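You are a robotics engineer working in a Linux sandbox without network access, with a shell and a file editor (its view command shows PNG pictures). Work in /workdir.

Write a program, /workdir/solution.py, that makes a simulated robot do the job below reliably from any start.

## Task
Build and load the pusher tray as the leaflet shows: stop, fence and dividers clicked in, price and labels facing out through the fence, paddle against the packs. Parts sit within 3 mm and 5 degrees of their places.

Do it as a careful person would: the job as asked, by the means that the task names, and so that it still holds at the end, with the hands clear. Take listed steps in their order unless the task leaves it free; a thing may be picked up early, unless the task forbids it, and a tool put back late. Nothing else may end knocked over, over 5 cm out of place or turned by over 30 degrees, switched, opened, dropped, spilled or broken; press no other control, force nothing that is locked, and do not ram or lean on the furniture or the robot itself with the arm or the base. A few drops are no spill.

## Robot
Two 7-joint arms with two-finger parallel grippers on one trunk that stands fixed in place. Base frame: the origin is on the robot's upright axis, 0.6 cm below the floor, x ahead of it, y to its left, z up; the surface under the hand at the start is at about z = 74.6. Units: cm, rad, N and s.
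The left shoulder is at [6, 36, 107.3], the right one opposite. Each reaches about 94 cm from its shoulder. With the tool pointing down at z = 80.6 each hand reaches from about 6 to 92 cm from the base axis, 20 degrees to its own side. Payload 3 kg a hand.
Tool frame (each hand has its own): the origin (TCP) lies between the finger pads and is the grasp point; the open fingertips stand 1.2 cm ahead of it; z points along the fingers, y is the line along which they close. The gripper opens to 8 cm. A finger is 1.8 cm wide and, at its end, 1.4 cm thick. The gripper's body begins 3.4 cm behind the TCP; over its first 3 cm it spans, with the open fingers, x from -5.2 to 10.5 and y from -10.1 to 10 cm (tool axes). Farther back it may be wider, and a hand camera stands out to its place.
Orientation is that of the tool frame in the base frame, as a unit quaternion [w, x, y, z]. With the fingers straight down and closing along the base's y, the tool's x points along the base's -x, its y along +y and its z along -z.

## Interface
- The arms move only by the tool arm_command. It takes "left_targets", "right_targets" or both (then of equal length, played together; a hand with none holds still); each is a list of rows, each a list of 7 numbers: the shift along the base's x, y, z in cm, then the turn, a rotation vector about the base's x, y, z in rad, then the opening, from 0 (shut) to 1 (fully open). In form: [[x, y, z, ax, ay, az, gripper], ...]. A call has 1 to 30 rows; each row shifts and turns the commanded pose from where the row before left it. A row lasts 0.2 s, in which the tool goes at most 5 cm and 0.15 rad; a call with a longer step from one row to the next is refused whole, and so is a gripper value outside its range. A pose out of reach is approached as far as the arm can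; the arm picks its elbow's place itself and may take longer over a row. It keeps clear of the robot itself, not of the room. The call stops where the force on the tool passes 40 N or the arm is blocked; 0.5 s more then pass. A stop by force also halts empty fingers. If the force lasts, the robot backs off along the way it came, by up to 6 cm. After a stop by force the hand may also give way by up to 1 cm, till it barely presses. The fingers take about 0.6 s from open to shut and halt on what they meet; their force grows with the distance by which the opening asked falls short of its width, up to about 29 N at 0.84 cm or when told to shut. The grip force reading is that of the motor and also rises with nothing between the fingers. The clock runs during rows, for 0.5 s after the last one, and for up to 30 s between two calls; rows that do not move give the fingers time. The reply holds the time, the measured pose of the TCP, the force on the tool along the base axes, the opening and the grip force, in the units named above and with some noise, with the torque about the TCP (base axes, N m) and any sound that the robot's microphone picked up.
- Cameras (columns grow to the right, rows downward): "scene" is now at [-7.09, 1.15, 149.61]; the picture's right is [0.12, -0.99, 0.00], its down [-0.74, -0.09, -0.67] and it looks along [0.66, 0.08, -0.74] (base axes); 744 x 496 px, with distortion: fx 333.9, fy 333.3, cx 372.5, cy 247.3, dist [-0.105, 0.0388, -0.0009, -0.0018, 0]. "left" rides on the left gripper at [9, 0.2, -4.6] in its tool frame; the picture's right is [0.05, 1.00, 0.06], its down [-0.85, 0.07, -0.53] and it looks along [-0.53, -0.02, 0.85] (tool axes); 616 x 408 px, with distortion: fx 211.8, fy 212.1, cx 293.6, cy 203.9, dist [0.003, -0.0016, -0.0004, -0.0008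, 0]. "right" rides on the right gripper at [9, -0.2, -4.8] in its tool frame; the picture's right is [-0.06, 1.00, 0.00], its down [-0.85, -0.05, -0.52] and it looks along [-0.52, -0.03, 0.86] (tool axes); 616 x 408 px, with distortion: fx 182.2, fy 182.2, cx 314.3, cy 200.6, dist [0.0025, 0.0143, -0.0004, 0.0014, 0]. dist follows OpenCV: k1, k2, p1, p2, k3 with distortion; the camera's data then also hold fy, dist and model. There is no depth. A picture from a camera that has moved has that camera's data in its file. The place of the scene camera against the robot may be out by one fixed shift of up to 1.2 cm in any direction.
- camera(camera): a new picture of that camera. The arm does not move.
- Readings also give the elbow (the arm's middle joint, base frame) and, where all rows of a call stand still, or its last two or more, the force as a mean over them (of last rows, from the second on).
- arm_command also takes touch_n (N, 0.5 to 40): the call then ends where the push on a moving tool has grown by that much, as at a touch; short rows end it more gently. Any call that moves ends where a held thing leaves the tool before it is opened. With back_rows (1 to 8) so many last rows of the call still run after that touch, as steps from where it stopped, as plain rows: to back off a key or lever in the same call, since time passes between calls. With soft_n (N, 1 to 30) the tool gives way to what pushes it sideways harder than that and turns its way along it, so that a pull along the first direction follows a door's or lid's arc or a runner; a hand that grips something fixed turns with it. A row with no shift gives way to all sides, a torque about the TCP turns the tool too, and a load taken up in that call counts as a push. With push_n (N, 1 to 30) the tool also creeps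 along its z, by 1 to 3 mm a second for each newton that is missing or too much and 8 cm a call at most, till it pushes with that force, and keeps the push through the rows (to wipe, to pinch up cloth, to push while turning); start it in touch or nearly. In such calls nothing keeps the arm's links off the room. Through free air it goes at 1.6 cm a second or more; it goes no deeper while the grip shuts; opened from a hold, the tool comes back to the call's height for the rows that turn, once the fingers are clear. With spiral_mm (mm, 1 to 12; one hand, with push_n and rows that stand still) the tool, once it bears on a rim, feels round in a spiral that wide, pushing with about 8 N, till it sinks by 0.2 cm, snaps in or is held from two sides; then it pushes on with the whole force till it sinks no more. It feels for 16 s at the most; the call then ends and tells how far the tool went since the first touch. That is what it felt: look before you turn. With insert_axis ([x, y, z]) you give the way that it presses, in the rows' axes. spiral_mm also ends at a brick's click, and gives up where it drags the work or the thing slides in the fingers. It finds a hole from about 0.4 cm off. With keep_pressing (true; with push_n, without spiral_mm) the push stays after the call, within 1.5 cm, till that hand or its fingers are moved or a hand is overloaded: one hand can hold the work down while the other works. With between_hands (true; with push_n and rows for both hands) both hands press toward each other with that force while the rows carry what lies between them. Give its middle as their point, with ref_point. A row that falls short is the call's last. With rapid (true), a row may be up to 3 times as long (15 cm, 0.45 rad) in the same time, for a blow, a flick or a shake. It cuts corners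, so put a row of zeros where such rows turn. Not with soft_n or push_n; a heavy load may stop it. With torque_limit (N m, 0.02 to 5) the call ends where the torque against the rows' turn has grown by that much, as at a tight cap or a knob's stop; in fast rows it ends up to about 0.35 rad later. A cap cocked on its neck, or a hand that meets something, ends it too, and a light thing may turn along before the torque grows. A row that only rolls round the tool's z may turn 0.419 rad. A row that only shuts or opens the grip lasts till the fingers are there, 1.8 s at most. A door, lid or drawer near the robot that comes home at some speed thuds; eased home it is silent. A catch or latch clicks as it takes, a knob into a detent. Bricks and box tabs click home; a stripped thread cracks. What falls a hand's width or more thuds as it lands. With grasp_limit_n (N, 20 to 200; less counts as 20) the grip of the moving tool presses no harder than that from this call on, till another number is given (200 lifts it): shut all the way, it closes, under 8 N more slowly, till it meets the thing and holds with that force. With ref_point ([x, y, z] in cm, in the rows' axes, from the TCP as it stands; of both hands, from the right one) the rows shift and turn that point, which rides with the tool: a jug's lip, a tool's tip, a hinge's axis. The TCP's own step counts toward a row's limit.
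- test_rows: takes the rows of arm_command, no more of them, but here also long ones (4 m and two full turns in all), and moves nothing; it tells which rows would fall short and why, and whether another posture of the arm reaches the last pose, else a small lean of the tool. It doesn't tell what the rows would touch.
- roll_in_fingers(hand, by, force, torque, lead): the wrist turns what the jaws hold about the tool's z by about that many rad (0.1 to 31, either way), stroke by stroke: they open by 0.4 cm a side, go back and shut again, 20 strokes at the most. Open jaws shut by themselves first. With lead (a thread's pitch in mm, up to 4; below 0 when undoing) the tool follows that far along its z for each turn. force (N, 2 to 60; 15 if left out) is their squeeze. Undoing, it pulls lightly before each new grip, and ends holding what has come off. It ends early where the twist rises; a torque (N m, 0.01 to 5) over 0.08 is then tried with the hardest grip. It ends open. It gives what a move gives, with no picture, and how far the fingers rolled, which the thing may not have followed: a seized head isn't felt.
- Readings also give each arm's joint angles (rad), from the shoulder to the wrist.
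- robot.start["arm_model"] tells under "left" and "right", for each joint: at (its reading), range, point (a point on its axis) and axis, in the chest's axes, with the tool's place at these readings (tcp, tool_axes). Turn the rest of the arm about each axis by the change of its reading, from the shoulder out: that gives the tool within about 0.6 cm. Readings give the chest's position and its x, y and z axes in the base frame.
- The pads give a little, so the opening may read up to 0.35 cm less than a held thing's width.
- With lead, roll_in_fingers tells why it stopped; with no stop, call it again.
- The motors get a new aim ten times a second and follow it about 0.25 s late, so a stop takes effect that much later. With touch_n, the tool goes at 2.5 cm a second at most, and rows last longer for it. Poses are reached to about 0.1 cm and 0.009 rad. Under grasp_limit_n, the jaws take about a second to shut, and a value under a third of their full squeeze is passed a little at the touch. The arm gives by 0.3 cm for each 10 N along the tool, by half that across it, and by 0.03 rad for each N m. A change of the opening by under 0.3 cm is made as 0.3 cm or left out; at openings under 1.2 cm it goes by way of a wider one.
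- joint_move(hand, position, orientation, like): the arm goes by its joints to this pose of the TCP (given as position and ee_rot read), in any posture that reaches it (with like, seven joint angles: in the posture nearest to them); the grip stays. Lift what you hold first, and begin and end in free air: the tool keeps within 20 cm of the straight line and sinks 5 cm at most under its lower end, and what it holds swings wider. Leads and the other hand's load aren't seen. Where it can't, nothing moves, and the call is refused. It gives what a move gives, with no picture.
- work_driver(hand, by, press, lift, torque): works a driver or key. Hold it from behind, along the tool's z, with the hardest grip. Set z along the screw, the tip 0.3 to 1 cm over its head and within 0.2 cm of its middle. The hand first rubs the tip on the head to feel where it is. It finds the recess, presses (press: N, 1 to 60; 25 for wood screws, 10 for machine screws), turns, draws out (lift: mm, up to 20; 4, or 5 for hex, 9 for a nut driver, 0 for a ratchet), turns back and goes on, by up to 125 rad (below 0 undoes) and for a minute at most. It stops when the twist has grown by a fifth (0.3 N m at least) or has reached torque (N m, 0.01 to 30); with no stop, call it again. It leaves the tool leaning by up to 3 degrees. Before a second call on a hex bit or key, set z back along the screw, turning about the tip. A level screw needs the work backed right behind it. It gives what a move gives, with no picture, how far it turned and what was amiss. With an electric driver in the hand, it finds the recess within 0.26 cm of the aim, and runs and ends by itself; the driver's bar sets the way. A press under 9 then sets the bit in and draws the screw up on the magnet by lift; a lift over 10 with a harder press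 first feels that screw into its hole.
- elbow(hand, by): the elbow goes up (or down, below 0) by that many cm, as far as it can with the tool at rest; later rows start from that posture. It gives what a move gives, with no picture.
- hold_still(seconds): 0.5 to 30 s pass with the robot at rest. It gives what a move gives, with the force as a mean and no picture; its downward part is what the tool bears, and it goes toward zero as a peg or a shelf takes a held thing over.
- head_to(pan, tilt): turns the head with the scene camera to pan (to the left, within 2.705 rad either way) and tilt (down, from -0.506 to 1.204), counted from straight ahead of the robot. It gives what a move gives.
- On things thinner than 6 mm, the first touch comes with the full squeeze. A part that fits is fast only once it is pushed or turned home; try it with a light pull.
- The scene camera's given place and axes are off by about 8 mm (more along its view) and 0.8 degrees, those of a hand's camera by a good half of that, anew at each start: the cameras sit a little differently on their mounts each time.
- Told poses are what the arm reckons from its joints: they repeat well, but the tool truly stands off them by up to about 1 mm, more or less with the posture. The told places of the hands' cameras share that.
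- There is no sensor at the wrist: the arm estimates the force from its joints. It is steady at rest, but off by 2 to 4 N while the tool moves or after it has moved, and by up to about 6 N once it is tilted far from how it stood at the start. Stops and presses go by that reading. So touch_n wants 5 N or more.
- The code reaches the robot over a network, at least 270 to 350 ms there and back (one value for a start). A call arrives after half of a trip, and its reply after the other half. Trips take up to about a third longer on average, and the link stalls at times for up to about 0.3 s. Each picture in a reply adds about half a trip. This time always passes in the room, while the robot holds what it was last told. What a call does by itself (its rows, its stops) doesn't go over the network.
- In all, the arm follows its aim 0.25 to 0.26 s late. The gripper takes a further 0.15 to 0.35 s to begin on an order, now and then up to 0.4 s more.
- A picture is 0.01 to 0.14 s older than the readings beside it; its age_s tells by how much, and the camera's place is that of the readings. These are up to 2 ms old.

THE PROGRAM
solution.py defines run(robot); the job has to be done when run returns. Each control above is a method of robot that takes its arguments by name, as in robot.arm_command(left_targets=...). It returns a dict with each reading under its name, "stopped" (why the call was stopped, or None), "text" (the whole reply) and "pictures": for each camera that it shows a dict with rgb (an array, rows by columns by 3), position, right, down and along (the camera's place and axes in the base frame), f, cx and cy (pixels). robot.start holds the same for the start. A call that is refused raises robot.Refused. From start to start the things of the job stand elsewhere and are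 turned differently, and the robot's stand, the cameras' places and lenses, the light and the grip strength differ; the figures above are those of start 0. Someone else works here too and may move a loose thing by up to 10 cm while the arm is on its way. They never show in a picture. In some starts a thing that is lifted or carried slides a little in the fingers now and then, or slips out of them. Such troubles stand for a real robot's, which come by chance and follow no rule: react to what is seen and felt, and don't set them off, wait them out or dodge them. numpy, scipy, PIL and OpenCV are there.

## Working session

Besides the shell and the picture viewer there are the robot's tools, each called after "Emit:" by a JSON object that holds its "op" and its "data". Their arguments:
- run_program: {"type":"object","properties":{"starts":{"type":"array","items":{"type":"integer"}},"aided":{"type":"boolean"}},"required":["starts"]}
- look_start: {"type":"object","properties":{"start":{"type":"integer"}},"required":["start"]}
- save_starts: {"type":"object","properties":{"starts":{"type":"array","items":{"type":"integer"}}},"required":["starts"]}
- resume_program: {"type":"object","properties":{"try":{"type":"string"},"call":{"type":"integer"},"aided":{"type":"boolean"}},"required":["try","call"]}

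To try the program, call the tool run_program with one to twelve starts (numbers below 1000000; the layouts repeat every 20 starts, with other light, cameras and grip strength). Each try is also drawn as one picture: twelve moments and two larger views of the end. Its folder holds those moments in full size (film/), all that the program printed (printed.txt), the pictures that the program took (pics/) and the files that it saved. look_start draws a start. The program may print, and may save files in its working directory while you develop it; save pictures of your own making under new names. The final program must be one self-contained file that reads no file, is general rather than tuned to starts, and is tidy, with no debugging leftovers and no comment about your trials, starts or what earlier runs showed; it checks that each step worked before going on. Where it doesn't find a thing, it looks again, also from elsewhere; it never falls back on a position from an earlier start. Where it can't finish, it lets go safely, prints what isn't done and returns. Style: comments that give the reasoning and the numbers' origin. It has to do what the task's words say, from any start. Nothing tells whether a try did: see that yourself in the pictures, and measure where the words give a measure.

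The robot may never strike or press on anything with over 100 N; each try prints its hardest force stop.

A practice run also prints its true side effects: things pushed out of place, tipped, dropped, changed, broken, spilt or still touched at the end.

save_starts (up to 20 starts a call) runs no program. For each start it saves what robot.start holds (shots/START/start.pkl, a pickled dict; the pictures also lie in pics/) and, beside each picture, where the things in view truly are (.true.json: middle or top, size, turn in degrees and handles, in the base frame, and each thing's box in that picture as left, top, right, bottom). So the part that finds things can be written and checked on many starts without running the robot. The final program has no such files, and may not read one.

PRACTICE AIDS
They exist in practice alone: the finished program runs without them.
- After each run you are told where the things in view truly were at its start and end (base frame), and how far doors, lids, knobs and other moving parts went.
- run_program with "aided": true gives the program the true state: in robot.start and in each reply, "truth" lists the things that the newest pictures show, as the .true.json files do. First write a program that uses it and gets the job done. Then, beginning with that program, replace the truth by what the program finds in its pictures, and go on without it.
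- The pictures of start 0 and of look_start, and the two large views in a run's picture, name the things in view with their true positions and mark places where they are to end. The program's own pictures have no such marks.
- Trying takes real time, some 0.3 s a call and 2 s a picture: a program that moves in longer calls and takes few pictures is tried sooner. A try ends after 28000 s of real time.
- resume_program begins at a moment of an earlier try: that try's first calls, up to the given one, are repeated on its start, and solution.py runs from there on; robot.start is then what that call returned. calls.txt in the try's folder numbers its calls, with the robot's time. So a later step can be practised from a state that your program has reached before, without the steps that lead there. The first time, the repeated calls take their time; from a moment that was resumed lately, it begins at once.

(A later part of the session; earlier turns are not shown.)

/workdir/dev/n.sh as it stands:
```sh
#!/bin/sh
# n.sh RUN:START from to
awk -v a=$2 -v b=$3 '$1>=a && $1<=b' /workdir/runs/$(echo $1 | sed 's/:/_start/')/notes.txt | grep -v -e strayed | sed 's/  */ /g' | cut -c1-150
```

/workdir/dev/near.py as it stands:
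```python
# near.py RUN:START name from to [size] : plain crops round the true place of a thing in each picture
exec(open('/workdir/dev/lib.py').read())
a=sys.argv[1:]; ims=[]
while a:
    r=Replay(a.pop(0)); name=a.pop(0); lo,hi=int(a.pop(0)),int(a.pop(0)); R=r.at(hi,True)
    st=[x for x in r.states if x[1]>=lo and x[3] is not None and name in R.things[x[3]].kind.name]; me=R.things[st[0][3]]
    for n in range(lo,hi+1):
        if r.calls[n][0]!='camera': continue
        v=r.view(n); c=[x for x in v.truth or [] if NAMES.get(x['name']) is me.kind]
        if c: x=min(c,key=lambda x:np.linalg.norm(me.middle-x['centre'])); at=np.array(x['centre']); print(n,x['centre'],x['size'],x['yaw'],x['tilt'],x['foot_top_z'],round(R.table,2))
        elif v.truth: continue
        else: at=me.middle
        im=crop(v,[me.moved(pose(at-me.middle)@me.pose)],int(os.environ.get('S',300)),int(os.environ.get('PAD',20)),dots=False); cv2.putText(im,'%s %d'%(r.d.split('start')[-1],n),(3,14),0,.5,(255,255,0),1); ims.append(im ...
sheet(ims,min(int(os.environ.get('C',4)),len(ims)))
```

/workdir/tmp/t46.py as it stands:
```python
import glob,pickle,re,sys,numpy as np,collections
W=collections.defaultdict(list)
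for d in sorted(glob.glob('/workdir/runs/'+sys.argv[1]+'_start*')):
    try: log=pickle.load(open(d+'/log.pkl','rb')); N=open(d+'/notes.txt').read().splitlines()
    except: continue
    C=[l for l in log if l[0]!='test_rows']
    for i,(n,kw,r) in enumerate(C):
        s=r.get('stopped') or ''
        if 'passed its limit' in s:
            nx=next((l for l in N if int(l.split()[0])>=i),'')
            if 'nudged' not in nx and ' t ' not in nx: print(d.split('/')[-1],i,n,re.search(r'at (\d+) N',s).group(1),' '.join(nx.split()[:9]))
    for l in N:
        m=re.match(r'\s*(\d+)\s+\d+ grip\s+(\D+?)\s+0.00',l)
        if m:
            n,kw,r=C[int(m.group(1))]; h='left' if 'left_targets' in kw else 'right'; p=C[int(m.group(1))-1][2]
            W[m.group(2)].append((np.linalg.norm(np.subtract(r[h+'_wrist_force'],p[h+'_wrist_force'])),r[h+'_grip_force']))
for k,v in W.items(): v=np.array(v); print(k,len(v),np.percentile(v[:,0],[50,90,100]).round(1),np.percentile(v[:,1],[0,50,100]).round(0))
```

View /workdir/tmp/m.png

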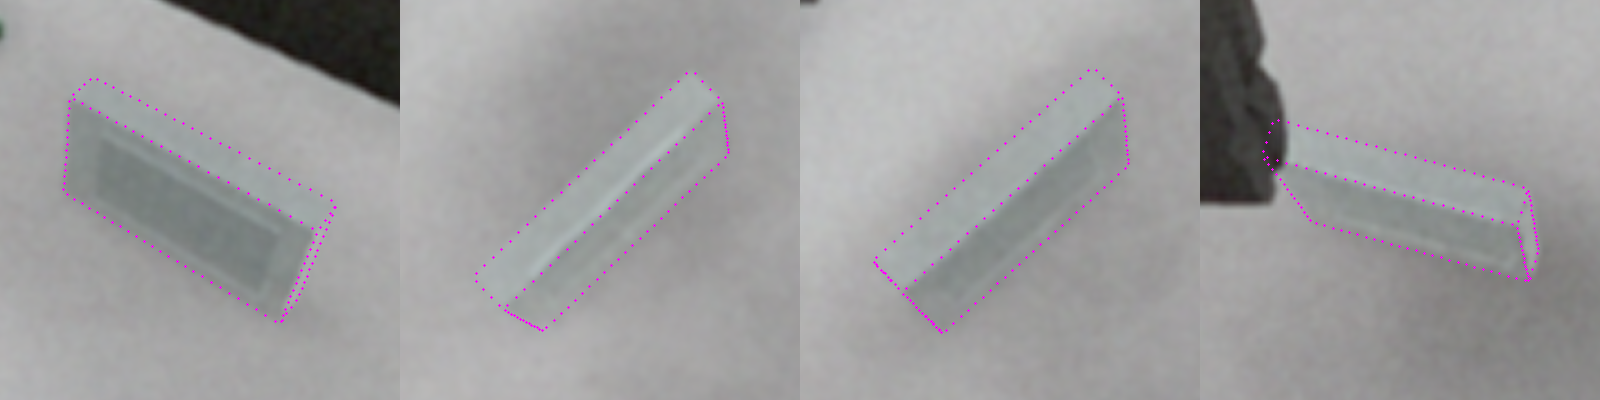

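```bash
cd /workdir && sh dev/n.sh 042:245 440 660 | cut -c1-130 | grep -v -e weigh -e "confirm track" | head -75
```

```text
 441 925 confirm paddle sup 0.69 moved 0.09 0.2 err(0.14 -0.06 -0.06|0 t0) 0.77 0.00
 441 925 pushed paddle 2.50 2.66 -1.90 0.80 0.10
 444 928 confirm paddle sup 0.66 moved 0.03 0.3 err(0.14 -0.05 -0.06|1 t0) 0.76 0.00
 444 928 pushed paddle 2.36 0.39 -2.30 2.10 0.60
 447 931 confirm paddle sup 0.64 moved 0.04 0.2 err(0.14 -0.04 -0.06|1 t0) 0.76 0.00
 447 931 pushed paddle 0.40 -0.02 -1.30 2.50 -0.20
 453 942 confirm paddle sup 0.59 moved 0.04 0.2 err(0.14 -0.01 -0.07|1 t0) 0.70 0.00
 453 942 check paddle 1.00 0.05 0.02
 453 942 STEP load_front_pack 189.06
 453 942 plan pack 0.29 -1.00 1.00 0.00
 457 952 confirm pack sup 0.61 moved 0.07 0.3 err(0.09 0.07 -0.00|0 t0) 0.67 0.19
 460 960 grip pack 0.00 4.65 4.67 0.12 0.03 0.00
 464 !!! Trouble: stopped (right hand): the held thing left the tool; the commanded pose is now the measured one
 477 989 search pack sup 0.62 mer 0.76 err(0.09 0.07 0.02|180 t90) 
 477 989 reach pack 0.82
 482 1034 touch 0.04 0.04 0.09
 483 1039 nudged pack 5.18 0.28 -0.70 -0.30 0.30
 485 !!! Trouble: there is no way to take the pack to its place as it lies
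 496 1057 search pack sup 0.46 mer 0.68 err(-0.12 -0.02 0.08|179 t93) 
 496 1057 plan pack 2.86 1.00 1.00 0.00
 502 1100 confirm pack sup 0.60 moved 0.10 1.7 err(-0.20 -0.07 0.08|179 t93) 0.73 0.00
 504 1103 confirm pack sup 0.62 moved 0.51 0.6 err(-0.21 -0.20 -0.42|180 t93) 0.73 0.00
 507 1114 grip pack 0.00 4.65 4.67 -0.00 -0.01 0.06
 522 1154 load pack sup 0.64 moved 0.56 1.2 err(-0.01 0.04 0.01|1 t0) 0.56 0.89
 533 1183 lower pack 0.00 0.01 -0.01 0.00 1.00
 544 1194 confirm pack sup 0.62 moved 0.12 0.4 err(0.10 0.12 0.00|1 t0) 0.76 0.90
 544 1194 check pack 1.00 0.12 0.01
 544 1194 STEP load_rear_pack 276.97
 544 1194 plan pack 0.32 1.00 1.00 0.00
 549 1206 confirm pack sup 0.53 moved 0.10 1.6 err(-0.03 0.07 0.03|1 t0) 0.72 1.00
 552 1214 grip pack 0.00 4.67 4.67 -0.00 -0.12 -0.07
 568 1255 load pack sup 0.57 moved 0.91 1.0 err(0.00 -0.02 -0.01|1 t0) 0.50 0.89
 581 1286 lower pack 0.00 -0.04 -0.05 -0.00 1.00
 592 1297 confirm pack sup 0.53 moved 0.02 0.4 err(0.05 0.07 0.01|1 t0) 0.70 0.96
 592 1297 check pack 1.00 0.02 0.01
 592 1297 STEP load_middle_pack 299.46
 592 1297 reach pack 2.69
 598 1315 touch 0.01 0.03 0.13
 599 1320 nudged pack 5.18 0.28 -0.40 0.90 -0.30
 601 !!! Trouble: there is no way to take the pack to its place as it lies
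 614 1347 search pack sup 0.46 mer 0.70 err(0.01 -0.05 0.05|180 t90) 
 614 1347 reach pack 2.60
 619 1391 touch 0.00 0.04 0.12
 620 1396 nudged pack 5.18 0.28 -0.50 1.00 -1.20
 622 !!! Trouble: there is no way to take the pack to its place as it lies
 632 1414 search pack sup 0.51 mer 0.73 err(0.27 0.48 0.02|180 t90) 
 632 1414 reach pack 2.42
 637 1458 touch -0.04 -0.04 0.11
 638 1464 nudged pack 5.18 0.28 -1.60 0.60 -0.70
 640 !!! Trouble: there is no way to take the pack to its place as it lies
 650 1483 search pack sup 0.49 mer 0.72 err(-0.08 -0.36 0.04|90 t90) 
 650 1483 reach pack 2.80
 655 1526 touch 0.08 0.02 0.10
 656 1532 nudged pack 5.18 0.28 -0.70 1.60 -0.20
 658 !!! Trouble: there is no way to take the pack to its place as it lies
```

```bash
cd /workdir && cat src/f_plan.py
```

```text
# ---------------------------------------------------------------------------------------------
# Choosing grasps. A thing that lies on the wrong face, or within the wrong arm's reach, is set
# down on the way and taken anew; a pack that leaves the hand no room is set aside first.
# ---------------------------------------------------------------------------------------------

FINGERTIP = 1.2     # ahead of the TCP
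SLACK = 0.6         # least room between open fingers and a thing, both sides together
BRUSHING = 0.6      # a hand that comes nearer than this to a pack might knock it over
RUN_UP = 0.5        # room between the fingertips and what they are about to push
DETOUR = 4.0        # cost of one more move; a barely usable grasp costs about as much

# grasp: the tool's pose in the thing's frame as it lies. hold: the thing's pose in the shut hand.
# taker: the move by which the other hand takes the thing over, if the place is in the air.
Move = collections.namedtuple("Move", "arm grasp hold width place final blockers taker", defaults=(None, False, [], None))


class Grasps:
    """Tool poses in a thing's frame, each with the width between the fingers and a cost."""

    def __init__(self, rows):
        self.tools, self.widths, self.costs = map(np.array, zip(*rows))

    def move(self, arm, number, **more):
        return Move(arm, self.tools[number], inverse(self.tools[number]), self.widths[number])._replace(**more)


def pinches_of(thing):
    """Each pinch of the thing, from all round its closing axis, as far as the thing leaves room."""
    pad = np.array([(x, 0, z) for x in np.linspace(-0.8, 0.8, 7) for z in np.linspace(-0.4, 1.1, 7)])
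    for point, axis, width, cost in thing.kind.pinches:
        width, ahead = width * thing.scale, np.roll(axis, 1)
        tools = [thing.sized(pose(point, np.c_[np.cross(y, ahead), y, ahead])) @ turn(angle * Y)
                 for y in (axis, -axis) for angle in np.arange(0, 360, 5) * DEG]
        # The hand has to stay clear of the thing's other parts even if it comes 2 mm off.
        centres, radii = hand_balls([T @ shift(x, 0, 0.15) for T in tools for x in (-0.15, 0.15)], width + 0.2)
        for tool, gap in zip(tools, (thing.body.gap(centres) - radii).reshape(len(tools), -1).min(axis=1)):
            covered = (thing.body.gap(carry(tool, pad + (width / 2 - 0.05) * Y)) < 0).mean() if gap > 0.03 else 0
            if covered > 0.2:
                yield tool, width, cost + (1 - covered) ** 2


def presses_on(spot, angles=range(0, 360, 15), leans=range(-30, 31, 10)):
    """Poses of the shut hand with its fingertips on a spot, given as a pose whose z points out of the thing."""
    return Grasps((spot @ turn(angle * DEG * Z) @ DOWN @ turn(lean * DEG * Y) @ shift(0.8 * np.sign(lean), 0, -FINGERTIP),
                   0, abs(lean) / 8) for angle in angles for lean in leans)


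def pushes_on(paddle, point):
    """Poses of the shut hand with its fingertips RUN_UP before or behind a point of the paddle."""
    spot, side = paddle.sized(pose(point)), np.sign(point[0])
    for lean, roll, way in itertools.product(np.arange(0, 41, 5) * DEG, np.arange(-20, 21, 5) * DEG, TWO_WAYS):
        # The two fingertips together are 1.8 cm long and 2.8 cm wide.
        tool = (spot @ shift(z=1.5 * abs(roll)) @ turn(roll * X) @ turn(side * lean * Y)
                @ shift(0.9 * side, 0, FINGERTIP) @ way @ DOWN)
        centres, radii = hand_balls(tool, 0)
        if (paddle.body.gap(centres) - radii - 0.2 * (radii > 1.2)).min() > -0.1:
            yield shift(side * RUN_UP) @ tool, 0, 12 * abs(roll)


def grasp_costs(room, thing, grasps, places, movable=(), wanted=True, slant=0.4):
    """Cost of each grasp (place by arm by grasp) with the thing at each place; infinite where it can't be.

    slant is the sine of the angle by which the fingers may close off the level; at 1 the hand may point anywhere.
    """
    tools = np.reshape(places, (-1, 1, 4, 4)) @ grasps.tools
    costs = np.full((len(places), 2, len(grasps.tools)), np.inf)
    lean, off_level = np.arccos(np.clip(-tools[..., 2, 2], -1, 1)), abs(tools[..., 2, 1])
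    place, grasp = np.nonzero(wanted & ((lean < 73 * DEG) & (off_level < slant) | (slant == 1)))
    centres, radii = hand_balls(tools[place, grasp], grasps.widths[grasp] + SLACK)
    over_table = (centres[..., 2] - radii).min(axis=1) - room.table
    usable = over_table > (-0.2 if thing.kind is DIVIDER else 0.1)     # beside a divider, the fingers feel for it
    gaps = np.zeros(len(place))
    others = room.besides(thing) if room.holder(thing) else room.things
    gaps[usable] = room.gaps_to([t for t in others if t not in (thing, *movable)], centres[usable], radii)
    usable &= gaps > 0.05
    if not usable.any():
        return costs
    place, grasp, centres = place[usable], grasp[usable], centres[usable]
    base = grasps.costs[grasp] + lean[place, grasp] ** 2 + 0.3 / (gaps[usable] + 0.1) + 0.1 / np.maximum(over_table[usable], 0.1)
    for other in movable:
        gaps = room.gaps_to([other], centres, radii)
        base += np.where(gaps < BRUSHING, 1.5 * DETOUR, 0.2 * (FAR - gaps))
    for number, arm in enumerate(room.arms):
        joints, strain = arm.postures(tools[place, grasp])
        links, sizes = arm.balls(tools[place, grasp], joints, 0)
        links, sizes = links[:, len(radii):], sizes[len(radii):]
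        gaps = np.minimum(room.gaps_to(room.things, links, sizes), (links[..., 2] - sizes).min(axis=1) - room.table)
        for T in arm.shunned:       # what went wrong once is not tried again while there is another way
            strain += 2 * (np.linalg.norm((tools[place, grasp] - T) * [3, 3, 3, 1], axis=(1, 2)) < 1)
        costs[place, number, grasp] = np.where(gaps > 1, base + 1.5 * strain, np.inf)
    return costs


def ways_to_take(thing):
    """How the thing may be taken to lie, in its own frame, and at what cost."""
    yield from ((way, 0) for way in thing.kind.ways)
    if thing.kind is CARD:
        # At the very end of the arm's reach the hand has to lean across the card. The fingers
        # then tip the card, and its light holder rocks a little till the card is out.
        pinch = thing.sized(pose(CARD.pinches[0][0]))
        for angle in (-20, -15, -10, -5, 5, 10, 15, 20):
            yield pinch @ turn(angle * DEG * X) @ inverse(pinch), abs(angle) * DETOUR / 5


def plan(room, thing, goals, drawbacks=0, movable=()):
    """The next move on the cheapest way that takes the thing to one of the goals, each with its drawback; or None."""
    holder = room.holder(thing)
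    rows = list(pinches_of(thing))
    grasps = Grasps(rows + [(inverse(holder.hold), holder.width, 0)] if holder else rows)
    ways, extra = map(np.array, zip(*ways_to_take(thing)))
    if holder:
        take = np.full((1, 2, len(grasps.tools)), np.inf)
        take[0, room.arms.index(holder), -1] = 0
    else:
        take = grasp_costs(room, thing, grasps, thing.pose @ ways, movable, slant=0.9) + extra[:, None, None]

    places = goals
    onward = put = grasp_costs(room, thing, grasps, goals, movable) + np.reshape(drawbacks, (-1, 1, 1))
    # A single stop needs only the grasps that work at either end; more stops need them all.
    at_ends = np.isfinite(np.concatenate([take, put])).any(axis=(0, 1))
    for stops, wanted, worth in ((1, at_ends, DETOUR), (3, True, 3 * DETOUR)) if thing.kind is not CARD else ():
        if (take.min(axis=0) + onward.min(axis=0, initial=np.inf)).min() > take.min() + put.min(initial=np.inf) + worth:
            rests = room.resting_places(thing)
            there = grasp_costs(room, thing, grasps, rests, movable, wanted)
            if holder and np.isinf(there[..., -1]).all():
                # It has slid so that the hand would meet the table first: it is let go from just above.
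                held = np.arange(len(grasps.tools)) == len(rows)
                there = np.minimum(there, grasp_costs(room, thing, grasps, up(1.5, np.array(rests)), movable, held))
            places, onward = goals + rests, put
            for _ in range(stops):
                remaining = (there + onward.min(axis=0)).min(axis=(1, 2)) + DETOUR
                onward = np.concatenate([put, there + remaining[:, None, None]])

    total = take.min(axis=0) + onward.min(axis=0, initial=np.inf)
    if np.isinf(total.min()):
        return plan_handover(room, thing, grasps, take[0], put.min(axis=0, initial=np.inf))
    arm, grasp = np.unravel_index(total.argmin(), total.shape)
    way, place, tool = ways[take[:, arm, grasp].argmin()], onward[:, arm, grasp].argmin(), grasps.tools[grasp]
    hand = hand_balls([thing.pose @ way @ tool, places[place] @ tool], grasps.widths[grasp] + SLACK)
    plan.cost = (total.min(), take[:, arm, grasp].min())  # DEV
    return grasps.move(room.arms[arm], grasp, grasp=way @ tool, place=places[place], final=place < len(goals),
                       blockers=[other for other in movable if room.gaps_to([other], *hand).min() < BRUSHING])


def plan_handover(room, thing, grasps, take, put):
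    """A divider on its side can't be turned up on the table: one hand holds it up, and the other takes it."""
    gives, gets = [np.isfinite(costs).any(axis=0) for costs in (take, put)]
    if thing.kind is not DIVIDER or not gives.any() or not gets.any():
        return None
    places = [shift(46, y, room.table + 25) @ turn(angle * DEG * Z) for y in (-8, 8) for angle in range(0, 360, 30)]
    give = (take + grasp_costs(room, thing, grasps, places, (), gives, slant=1))[..., gives]
    get = (put + grasp_costs(room, thing, grasps, places, (), gets))[..., gets]
    takers = hand_balls(grasps.tools[gets], 3)
    clear = [gaps_between(*takers, *hand_balls(tool, OPEN)) > PASSING for tool in grasps.tools[gives]]
    total = give[..., None] + get[:, ::-1, None] + np.where(clear, 0, np.inf)
    for _ in range(600):
        place, number, first, second = np.unravel_index(total.argmin(), total.shape)
        if np.isinf(total.min()):
            break
        plan.cost = (total.min(), 0)  # DEV
        moves = [grasps.move(room.arms[number], np.flatnonzero(gives)[first], place=places[place]),
                 grasps.move(room.arms[1 - number], np.flatnonzero(gets)[second], place=places[place])]
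        balls = [m.arm.balls(m.place @ m.grasp, m.arm.postures(m.place @ m.grasp)[0], m.width) for m in moves]
        if gaps_between(*balls[0], *balls[1]) > PASSING:
            return moves[0]._replace(taker=moves[1])
        total[place, number, first] = np.inf
    return None


def nudges(room, thing):
    """How fingertips on a thing's top can move it, as (their poses in a frame, that frame's path, drawback)."""
    if thing.kind is PACK and abs(thing.pose[2, 1]) > 0.8:
        # On its face a pack is too wide for the jaws, but fingertips can roll it over a long edge till it tips, at
        # about 60 degrees. Its foot skids once the push is 19 degrees off upright. So the tips bear first with their
        # outer side, where the edge's rounding of 0.7 begins, and then with their inner side; at last they go straight down.
        upward, half = np.sign(thing.pose[2, 1]) * Y, thing.body.high - thing.body.middle
        for outward in (X, -X):
            edge, path = thing.pose @ pose(thing.body.middle + half * (outward - upward) - 0.7 * outward,
                                           np.c_[outward, np.cross(upward, outward), upward]), []
            for angle in np.arange(0, 49, 8) * DEG:
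                ahead = np.clip(angle, 8 * DEG, 24 * DEG) - angle
                side = shift(0.9 * np.sign(ahead))
                path.append(edge @ turn(angle * Y) @ shift(-0.9, 0, 2 * half[1]) @ side @ turn(ahead * Y) @ inverse(side))
            yield presses_on(np.eye(4), (0, 180), (0,)), path + [up(-far, path[-1]) for far in (0.7, 1.4, 2.1)], 0
    heights = carry(thing.pose, thing.body.corners)[:, 2]
    top, drags = np.r_[thing.middle[:2], heights.max()], []
    lengths = (4,) if room.propped(thing, room.besides(thing)) else (4, 8, 14, 20)      # what it lies on may come along
    for angle, length in itertools.product(np.arange(0, 360, 10) * DEG, lengths):
        path = [pose(turn(angle * Z)[:3, 0] * far) @ thing.pose for far in np.linspace(0, length, 8)]
        end = carry(path[-1], thing.body.middle)
        gaps, overhang = room.gaps_at(thing, path), room.overhang(end)
        if gaps.min() > min(gaps[0], 0.4) - 0.15 and overhang < max(room.overhang(thing.middle) - 2, -1.5):
            # A hand can turn most freely about half a metre from its shoulder.
            stretch = abs(min(np.linalg.norm((end - arm.shoulder)[:2]) for arm in room.arms) - 50) / 3
            in_vain = sum(max(0, 10 - np.linalg.norm(end - spot)) for spot in room.stuck[thing])
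            drags.append((path, 4 * DETOUR + room.crowding(thing, path[-1]) - gaps[-1] + max(overhang, 0) + stretch + in_vain))
    for path, drawback in sorted(drags, key=lambda drag: drag[1])[:12]:
        yield presses_on(inverse(thing.pose) @ pose(top), leans=(-20, 0, 20)), path, drawback


def card_costs(room, card, places, goal):
    """For each place of the card, the cost of taking it to the goal in one move, packs aside."""
    grasps, packs = Grasps(pinches_of(card)), room.of_kind(PACK)
    costs = grasp_costs(room, card, grasps, places, packs) + grasp_costs(room, card, grasps, [goal], packs)
    return costs.min(axis=(1, 2))


def within_one_reach(room, card, goal):
    return np.isfinite(card_costs(room, card, [card.pose @ way for way, _ in ways_to_take(card)], goal)).any()


def handing_places(room, card, goal):
    """Places for the card's holder from which one hand can take the card to the goal, with their costs."""
    places = room.resting_places(card.base)
    return places, card_costs(room, card, [T @ inverse(card.base.pose) @ card.pose for T in places], goal)
```

```bash
cd /workdir && sh dev/n.sh 042:245 255 300 | cut -c1-130 | grep -v -e weigh -e "confirm track" | head -14;  sh dev/n.sh 042:245 660 1000 | cut -c1-130 | grep -v -e weigh -e "confirm track" -e touch | head -60; python tmp/t46.py 042 | head -3; python dev/near.py 042:245 pack 592 700 | head -30
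```

```text
 255 502 STEP fit_card 87.68
 259 509 confirm card holder sup 0.79 moved 0.02 0.0 err(0.16 -0.02 -0.02|0 t0) 0.87 0.00
 259 509 confirm price card sup 0.80 moved 0.15 2.2 err(0.09 0.01 0.02|2 t3) 0.45 1.00
 259 509 plan price card 13.49 1.00 1.00 2.00
 259 509 plan pack 0.21 -1.00 1.00 0.00
 264 523 confirm pack sup 0.53 moved 0.24 3.5 err(0.23 0.15 0.02|4 t0) 0.72 0.97
 267 532 grip pack 0.00 4.75 4.67 -0.06 0.01 0.01
 271 !!! Trouble: stopped (right hand): the held thing left the tool; the commanded pose is now the measured one
 285 563 search pack sup 0.59 mer 0.75 err(0.28 -0.07 0.01|90 t90) 
 289 601 confirm card holder sup 0.78 moved 0.04 0.2 err(0.15 0.01 -0.03|1 t0) 0.87 0.00
 289 601 confirm price card sup 0.81 moved 0.01 0.2 err(0.06 0.05 0.01|2 t3) 0.45 1.00
 289 601 plan price card 3.48 -1.00 1.00 0.00
 293 611 confirm card holder sup 0.85 moved 0.11 0.0 err(0.17 0.12 -0.02|1 t0) 0.91 0.00
 293 611 confirm price card sup 0.82 moved 0.01 0.2 err(0.08 0.17 0.01|3 t3) 0.36 0.00
 668 1550 search pack sup 0.50 mer 0.72 err(0.23 0.52 0.02|180 t90) 
 668 1550 reach pack 2.59
 674 1600 nudged pack 5.18 0.28 -0.70 0.10 -0.60
 676 !!! Trouble: there is no way to take the pack to its place as it lies
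 686 1618 search pack sup 0.50 mer 0.72 err(-0.06 -0.30 0.03|180 t90) 
 686 1618 reach pack 2.74
 692 1667 nudged pack 5.19 0.28 -0.20 2.10 -1.00
 694 !!! Trouble: there is no way to take the pack to its place as it lies
 704 1686 search pack sup 0.50 mer 0.72 err(0.32 0.44 0.02|180 t90) 
 704 1686 reach pack 2.43
 710 1734 nudged pack 5.18 0.28 0.90 1.10 0.30
 712 !!! Trouble: there is no way to take the pack to its place as it lies
 722 1753 search pack sup 0.46 mer 0.70 err(0.37 0.48 0.02|180 t90) 
 722 1753 reach pack 2.31
 728 1802 nudged pack 5.18 0.28 0.50 1.10 1.20
 730 !!! Trouble: there is no way to take the pack to its place as it lies
 740 1820 search pack sup 0.48 mer 0.72 err(0.31 0.43 0.03|180 t90) 
 740 1820 reach pack 2.33
 746 1870 nudged pack 5.18 0.28 -1.20 1.40 2.60
 748 !!! Trouble: there is no way to take the pack to its place as it lies
 758 1888 search pack sup 0.51 mer 0.70 err(-0.14 -0.18 0.08|180 t93) 
 758 1888 plan pack 12.46 -1.00 0.00 0.00
 760 1923 confirm pack sup 0.66 moved 0.50 0.3 err(-0.04 -0.21 -0.41|180 t93) 0.75 0.00
 762 1926 confirm pack sup 0.61 moved 0.16 0.1 err(0.05 -0.07 -0.42|180 t93) 0.72 0.00
 765 1935 grip pack 0.00 4.22 4.67 0.02 0.03 0.02
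 773 1953 load pack sup 0.60 moved 0.26 1.4 err(0.02 -0.08 -0.14|173 t93) 0.55 0.00
 777 1965 down pack -0.30
 780 1969 plan pack 2.28 1.00 1.00 0.00
 785 1979 confirm pack sup 0.62 moved 0.54 0.6 err(0.09 -0.22 -0.40|180 t93) 0.74 0.00
 787 1982 confirm pack sup 0.63 moved 0.03 0.1 err(0.10 -0.19 -0.39|180 t93) 0.74 0.00
 790 1993 grip pack 0.00 4.67 4.67 0.01 -0.03 0.03
 793 !!! Trouble: stopped in row 7 (left hand): the held thing left the tool; the commanded pose is now the measured one
 808 2023 search pack sup 0.50 mer 0.71 err(-0.07 -0.09 0.04|90 t90) 
 808 2023 reach pack 0.67
 815 2074 nudged pack 5.18 0.28 -1.40 0.90 2.50
 817 !!! Trouble: there is no way to take the pack to its place as it lies
 830 2099 search pack sup 0.50 mer 0.69 err(-0.02 0.10 0.08|180 t93) 
 830 2099 plan pack 5.70 1.00 1.00 0.00
 836 2143 confirm pack sup 0.55 moved 0.62 1.0 err(0.34 -0.03 -0.42|179 t93) 0.72 0.00
 838 2146 confirm pack sup 0.58 moved 0.13 1.2 err(0.22 0.01 -0.42|180 t93) 0.73 0.00
 841 2158 grip pack 0.00 4.67 4.67 0.03 -0.07 -0.00
 844 !!! INJECT pack [ 63.9 -1.7 101.6]
 847 !!! Trouble: injected drop
 861 2199 search pack sup 0.52 mer 0.42 err(6.08 1.67 -7.79|100 t0) 
 871 2243 search pack sup 0.46 mer 0.47 err(4.56 -6.29 -1.22|126 t0) 
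 895 2316 search pack sup 0.51 mer 0.43 err(1.49 -0.03 -4.02|176 t0) 
 915 2381 search pack sup 0.52 mer 0.52 err(19.14 1.40 -4.48|164 t0) 
 915 2381 reach pack inf
 915 !!! Trouble: no hand can get at the pack
 925 2429 search pack sup 0.64 mer 0.67 err(19.75 -2.26 -4.48|178 t0) 
 925 2429 reach pack inf
 925 !!! Trouble: no hand can get at the pack
 936 2480 search pack sup 0.49 mer 0.45 err(0.02 0.31 -4.48|120 t0) 
 944 2521 search pack sup 0.55 mer 0.52 err(0.41 1.09 -1.99|180 t0) 
 944 2521 reach pack inf
 944 !!! Trouble: no hand can get at the pack
 953 2556 search pack sup 0.62 mer 0.47 err(0.70 0.33 -1.99|180 t0) 
 961 2598 search pack sup 0.73 mer 0.43 err(1.05 0.82 -4.48|120 t0) 
 984 2663 search pack sup 0.37 mer 0.44 err(2.28 0.73 -2.50|134 t0) 
042_start241 570 arm_command 40 570 1130 pressed fence 0.00 -2.10 0.20 6.30 0.01
042_start241 660 arm_command 51 660 1295 touch -0.02 -0.06 0.21
042_start241 895 arm_command 40 897 1720 touch -0.07 -0.06 0.16
592 [67.2, -12.9, 80.1] [8.6, 4.7, 9.7] -165.0 0 [75.3, 84.9] 73.28
608 [67.2, -12.9, 80.1] [8.6, 4.7, 9.7] -165.0 0 [75.3, 84.9] 73.28
610 [67.2, -12.9, 80.1] [8.6, 4.7, 9.7] -165.0 0 [75.3, 84.9] 73.28
612 [67.2, -12.9, 80.1] [8.6, 4.7, 9.7] -165.0 0 [75.3, 84.9] 73.28
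614 [67.2, -12.9, 80.1] [8.6, 4.7, 9.7] -165.0 0 [75.3, 84.9] 73.28
626 [67.2, -12.9, 80.1] [8.6, 4.7, 9.7] -165.0 0 [75.3, 84.9] 73.28
628 [67.2, -12.9, 80.1] [8.6, 4.7, 9.7] -165.0 0 [75.3, 84.9] 73.28
630 [67.2, -12.9, 80.1] [8.6, 4.7, 9.7] -165.0 0 [75.3, 84.9] 73.28
632 [67.2, -12.9, 80.1] [8.6, 4.7, 9.7] -165.0 0 [75.3, 84.9] 73.28
644 [67.2, -12.9, 80.1] [8.6, 4.7, 9.7] -165.0 0 [75.3, 84.9] 73.28
646 [67.2, -12.9, 80.1] [8.6, 4.7, 9.7] -165.0 0 [75.3, 84.9] 73.28
648 [67.2, -12.9, 80.1] [8.6, 4.7, 9.7] -165.0 0 [75.3, 84.9] 73.28
650 [67.2, -12.9, 80.1] [8.6, 4.7, 9.7] -165.0 0 [75.3, 84.9] 73.28
662 [67.2, -12.9, 80.1] [8.6, 4.7, 9.7] -165.0 0 [75.3, 84.9] 73.28
664 [67.2, -12.9, 80.1] [8.6, 4.7, 9.7] -165.0 0 [75.3, 84.9] 73.28
666 [67.2, -12.9, 80.1] [8.6, 4.7, 9.7] -165.0 0 [75.3, 84.9] 73.28
668 [67.2, -12.9, 80.1] [8.6, 4.7, 9.7] -165.0 0 [75.3, 84.9] 73.28
680 [67.2, -12.9, 80.1] [8.6, 4.7, 9.7] -165.0 0 [75.3, 84.9] 73.28
682 [67.2, -12.9, 80.1] [8.6, 4.7, 9.7] -165.0 0 [75.3, 84.9] 73.28
684 [67.2, -12.9, 80.1] [8.6, 4.7, 9.7] -165.0 0 [75.3, 84.9] 73.28
686 [67.2, -12.9, 80.1] [8.6, 4.7, 9.7] -165.0 0 [75.3, 84.9] 73.28
698 [67.2, -12.9, 80.1] [8.6, 4.7, 9.7] -165.0 0 [75.3, 84.9] 73.28
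700 [67.2, -12.9, 80.1] [8.6, 4.7, 9.7] -165.0 0 [75.3, 84.9] 73.28
```

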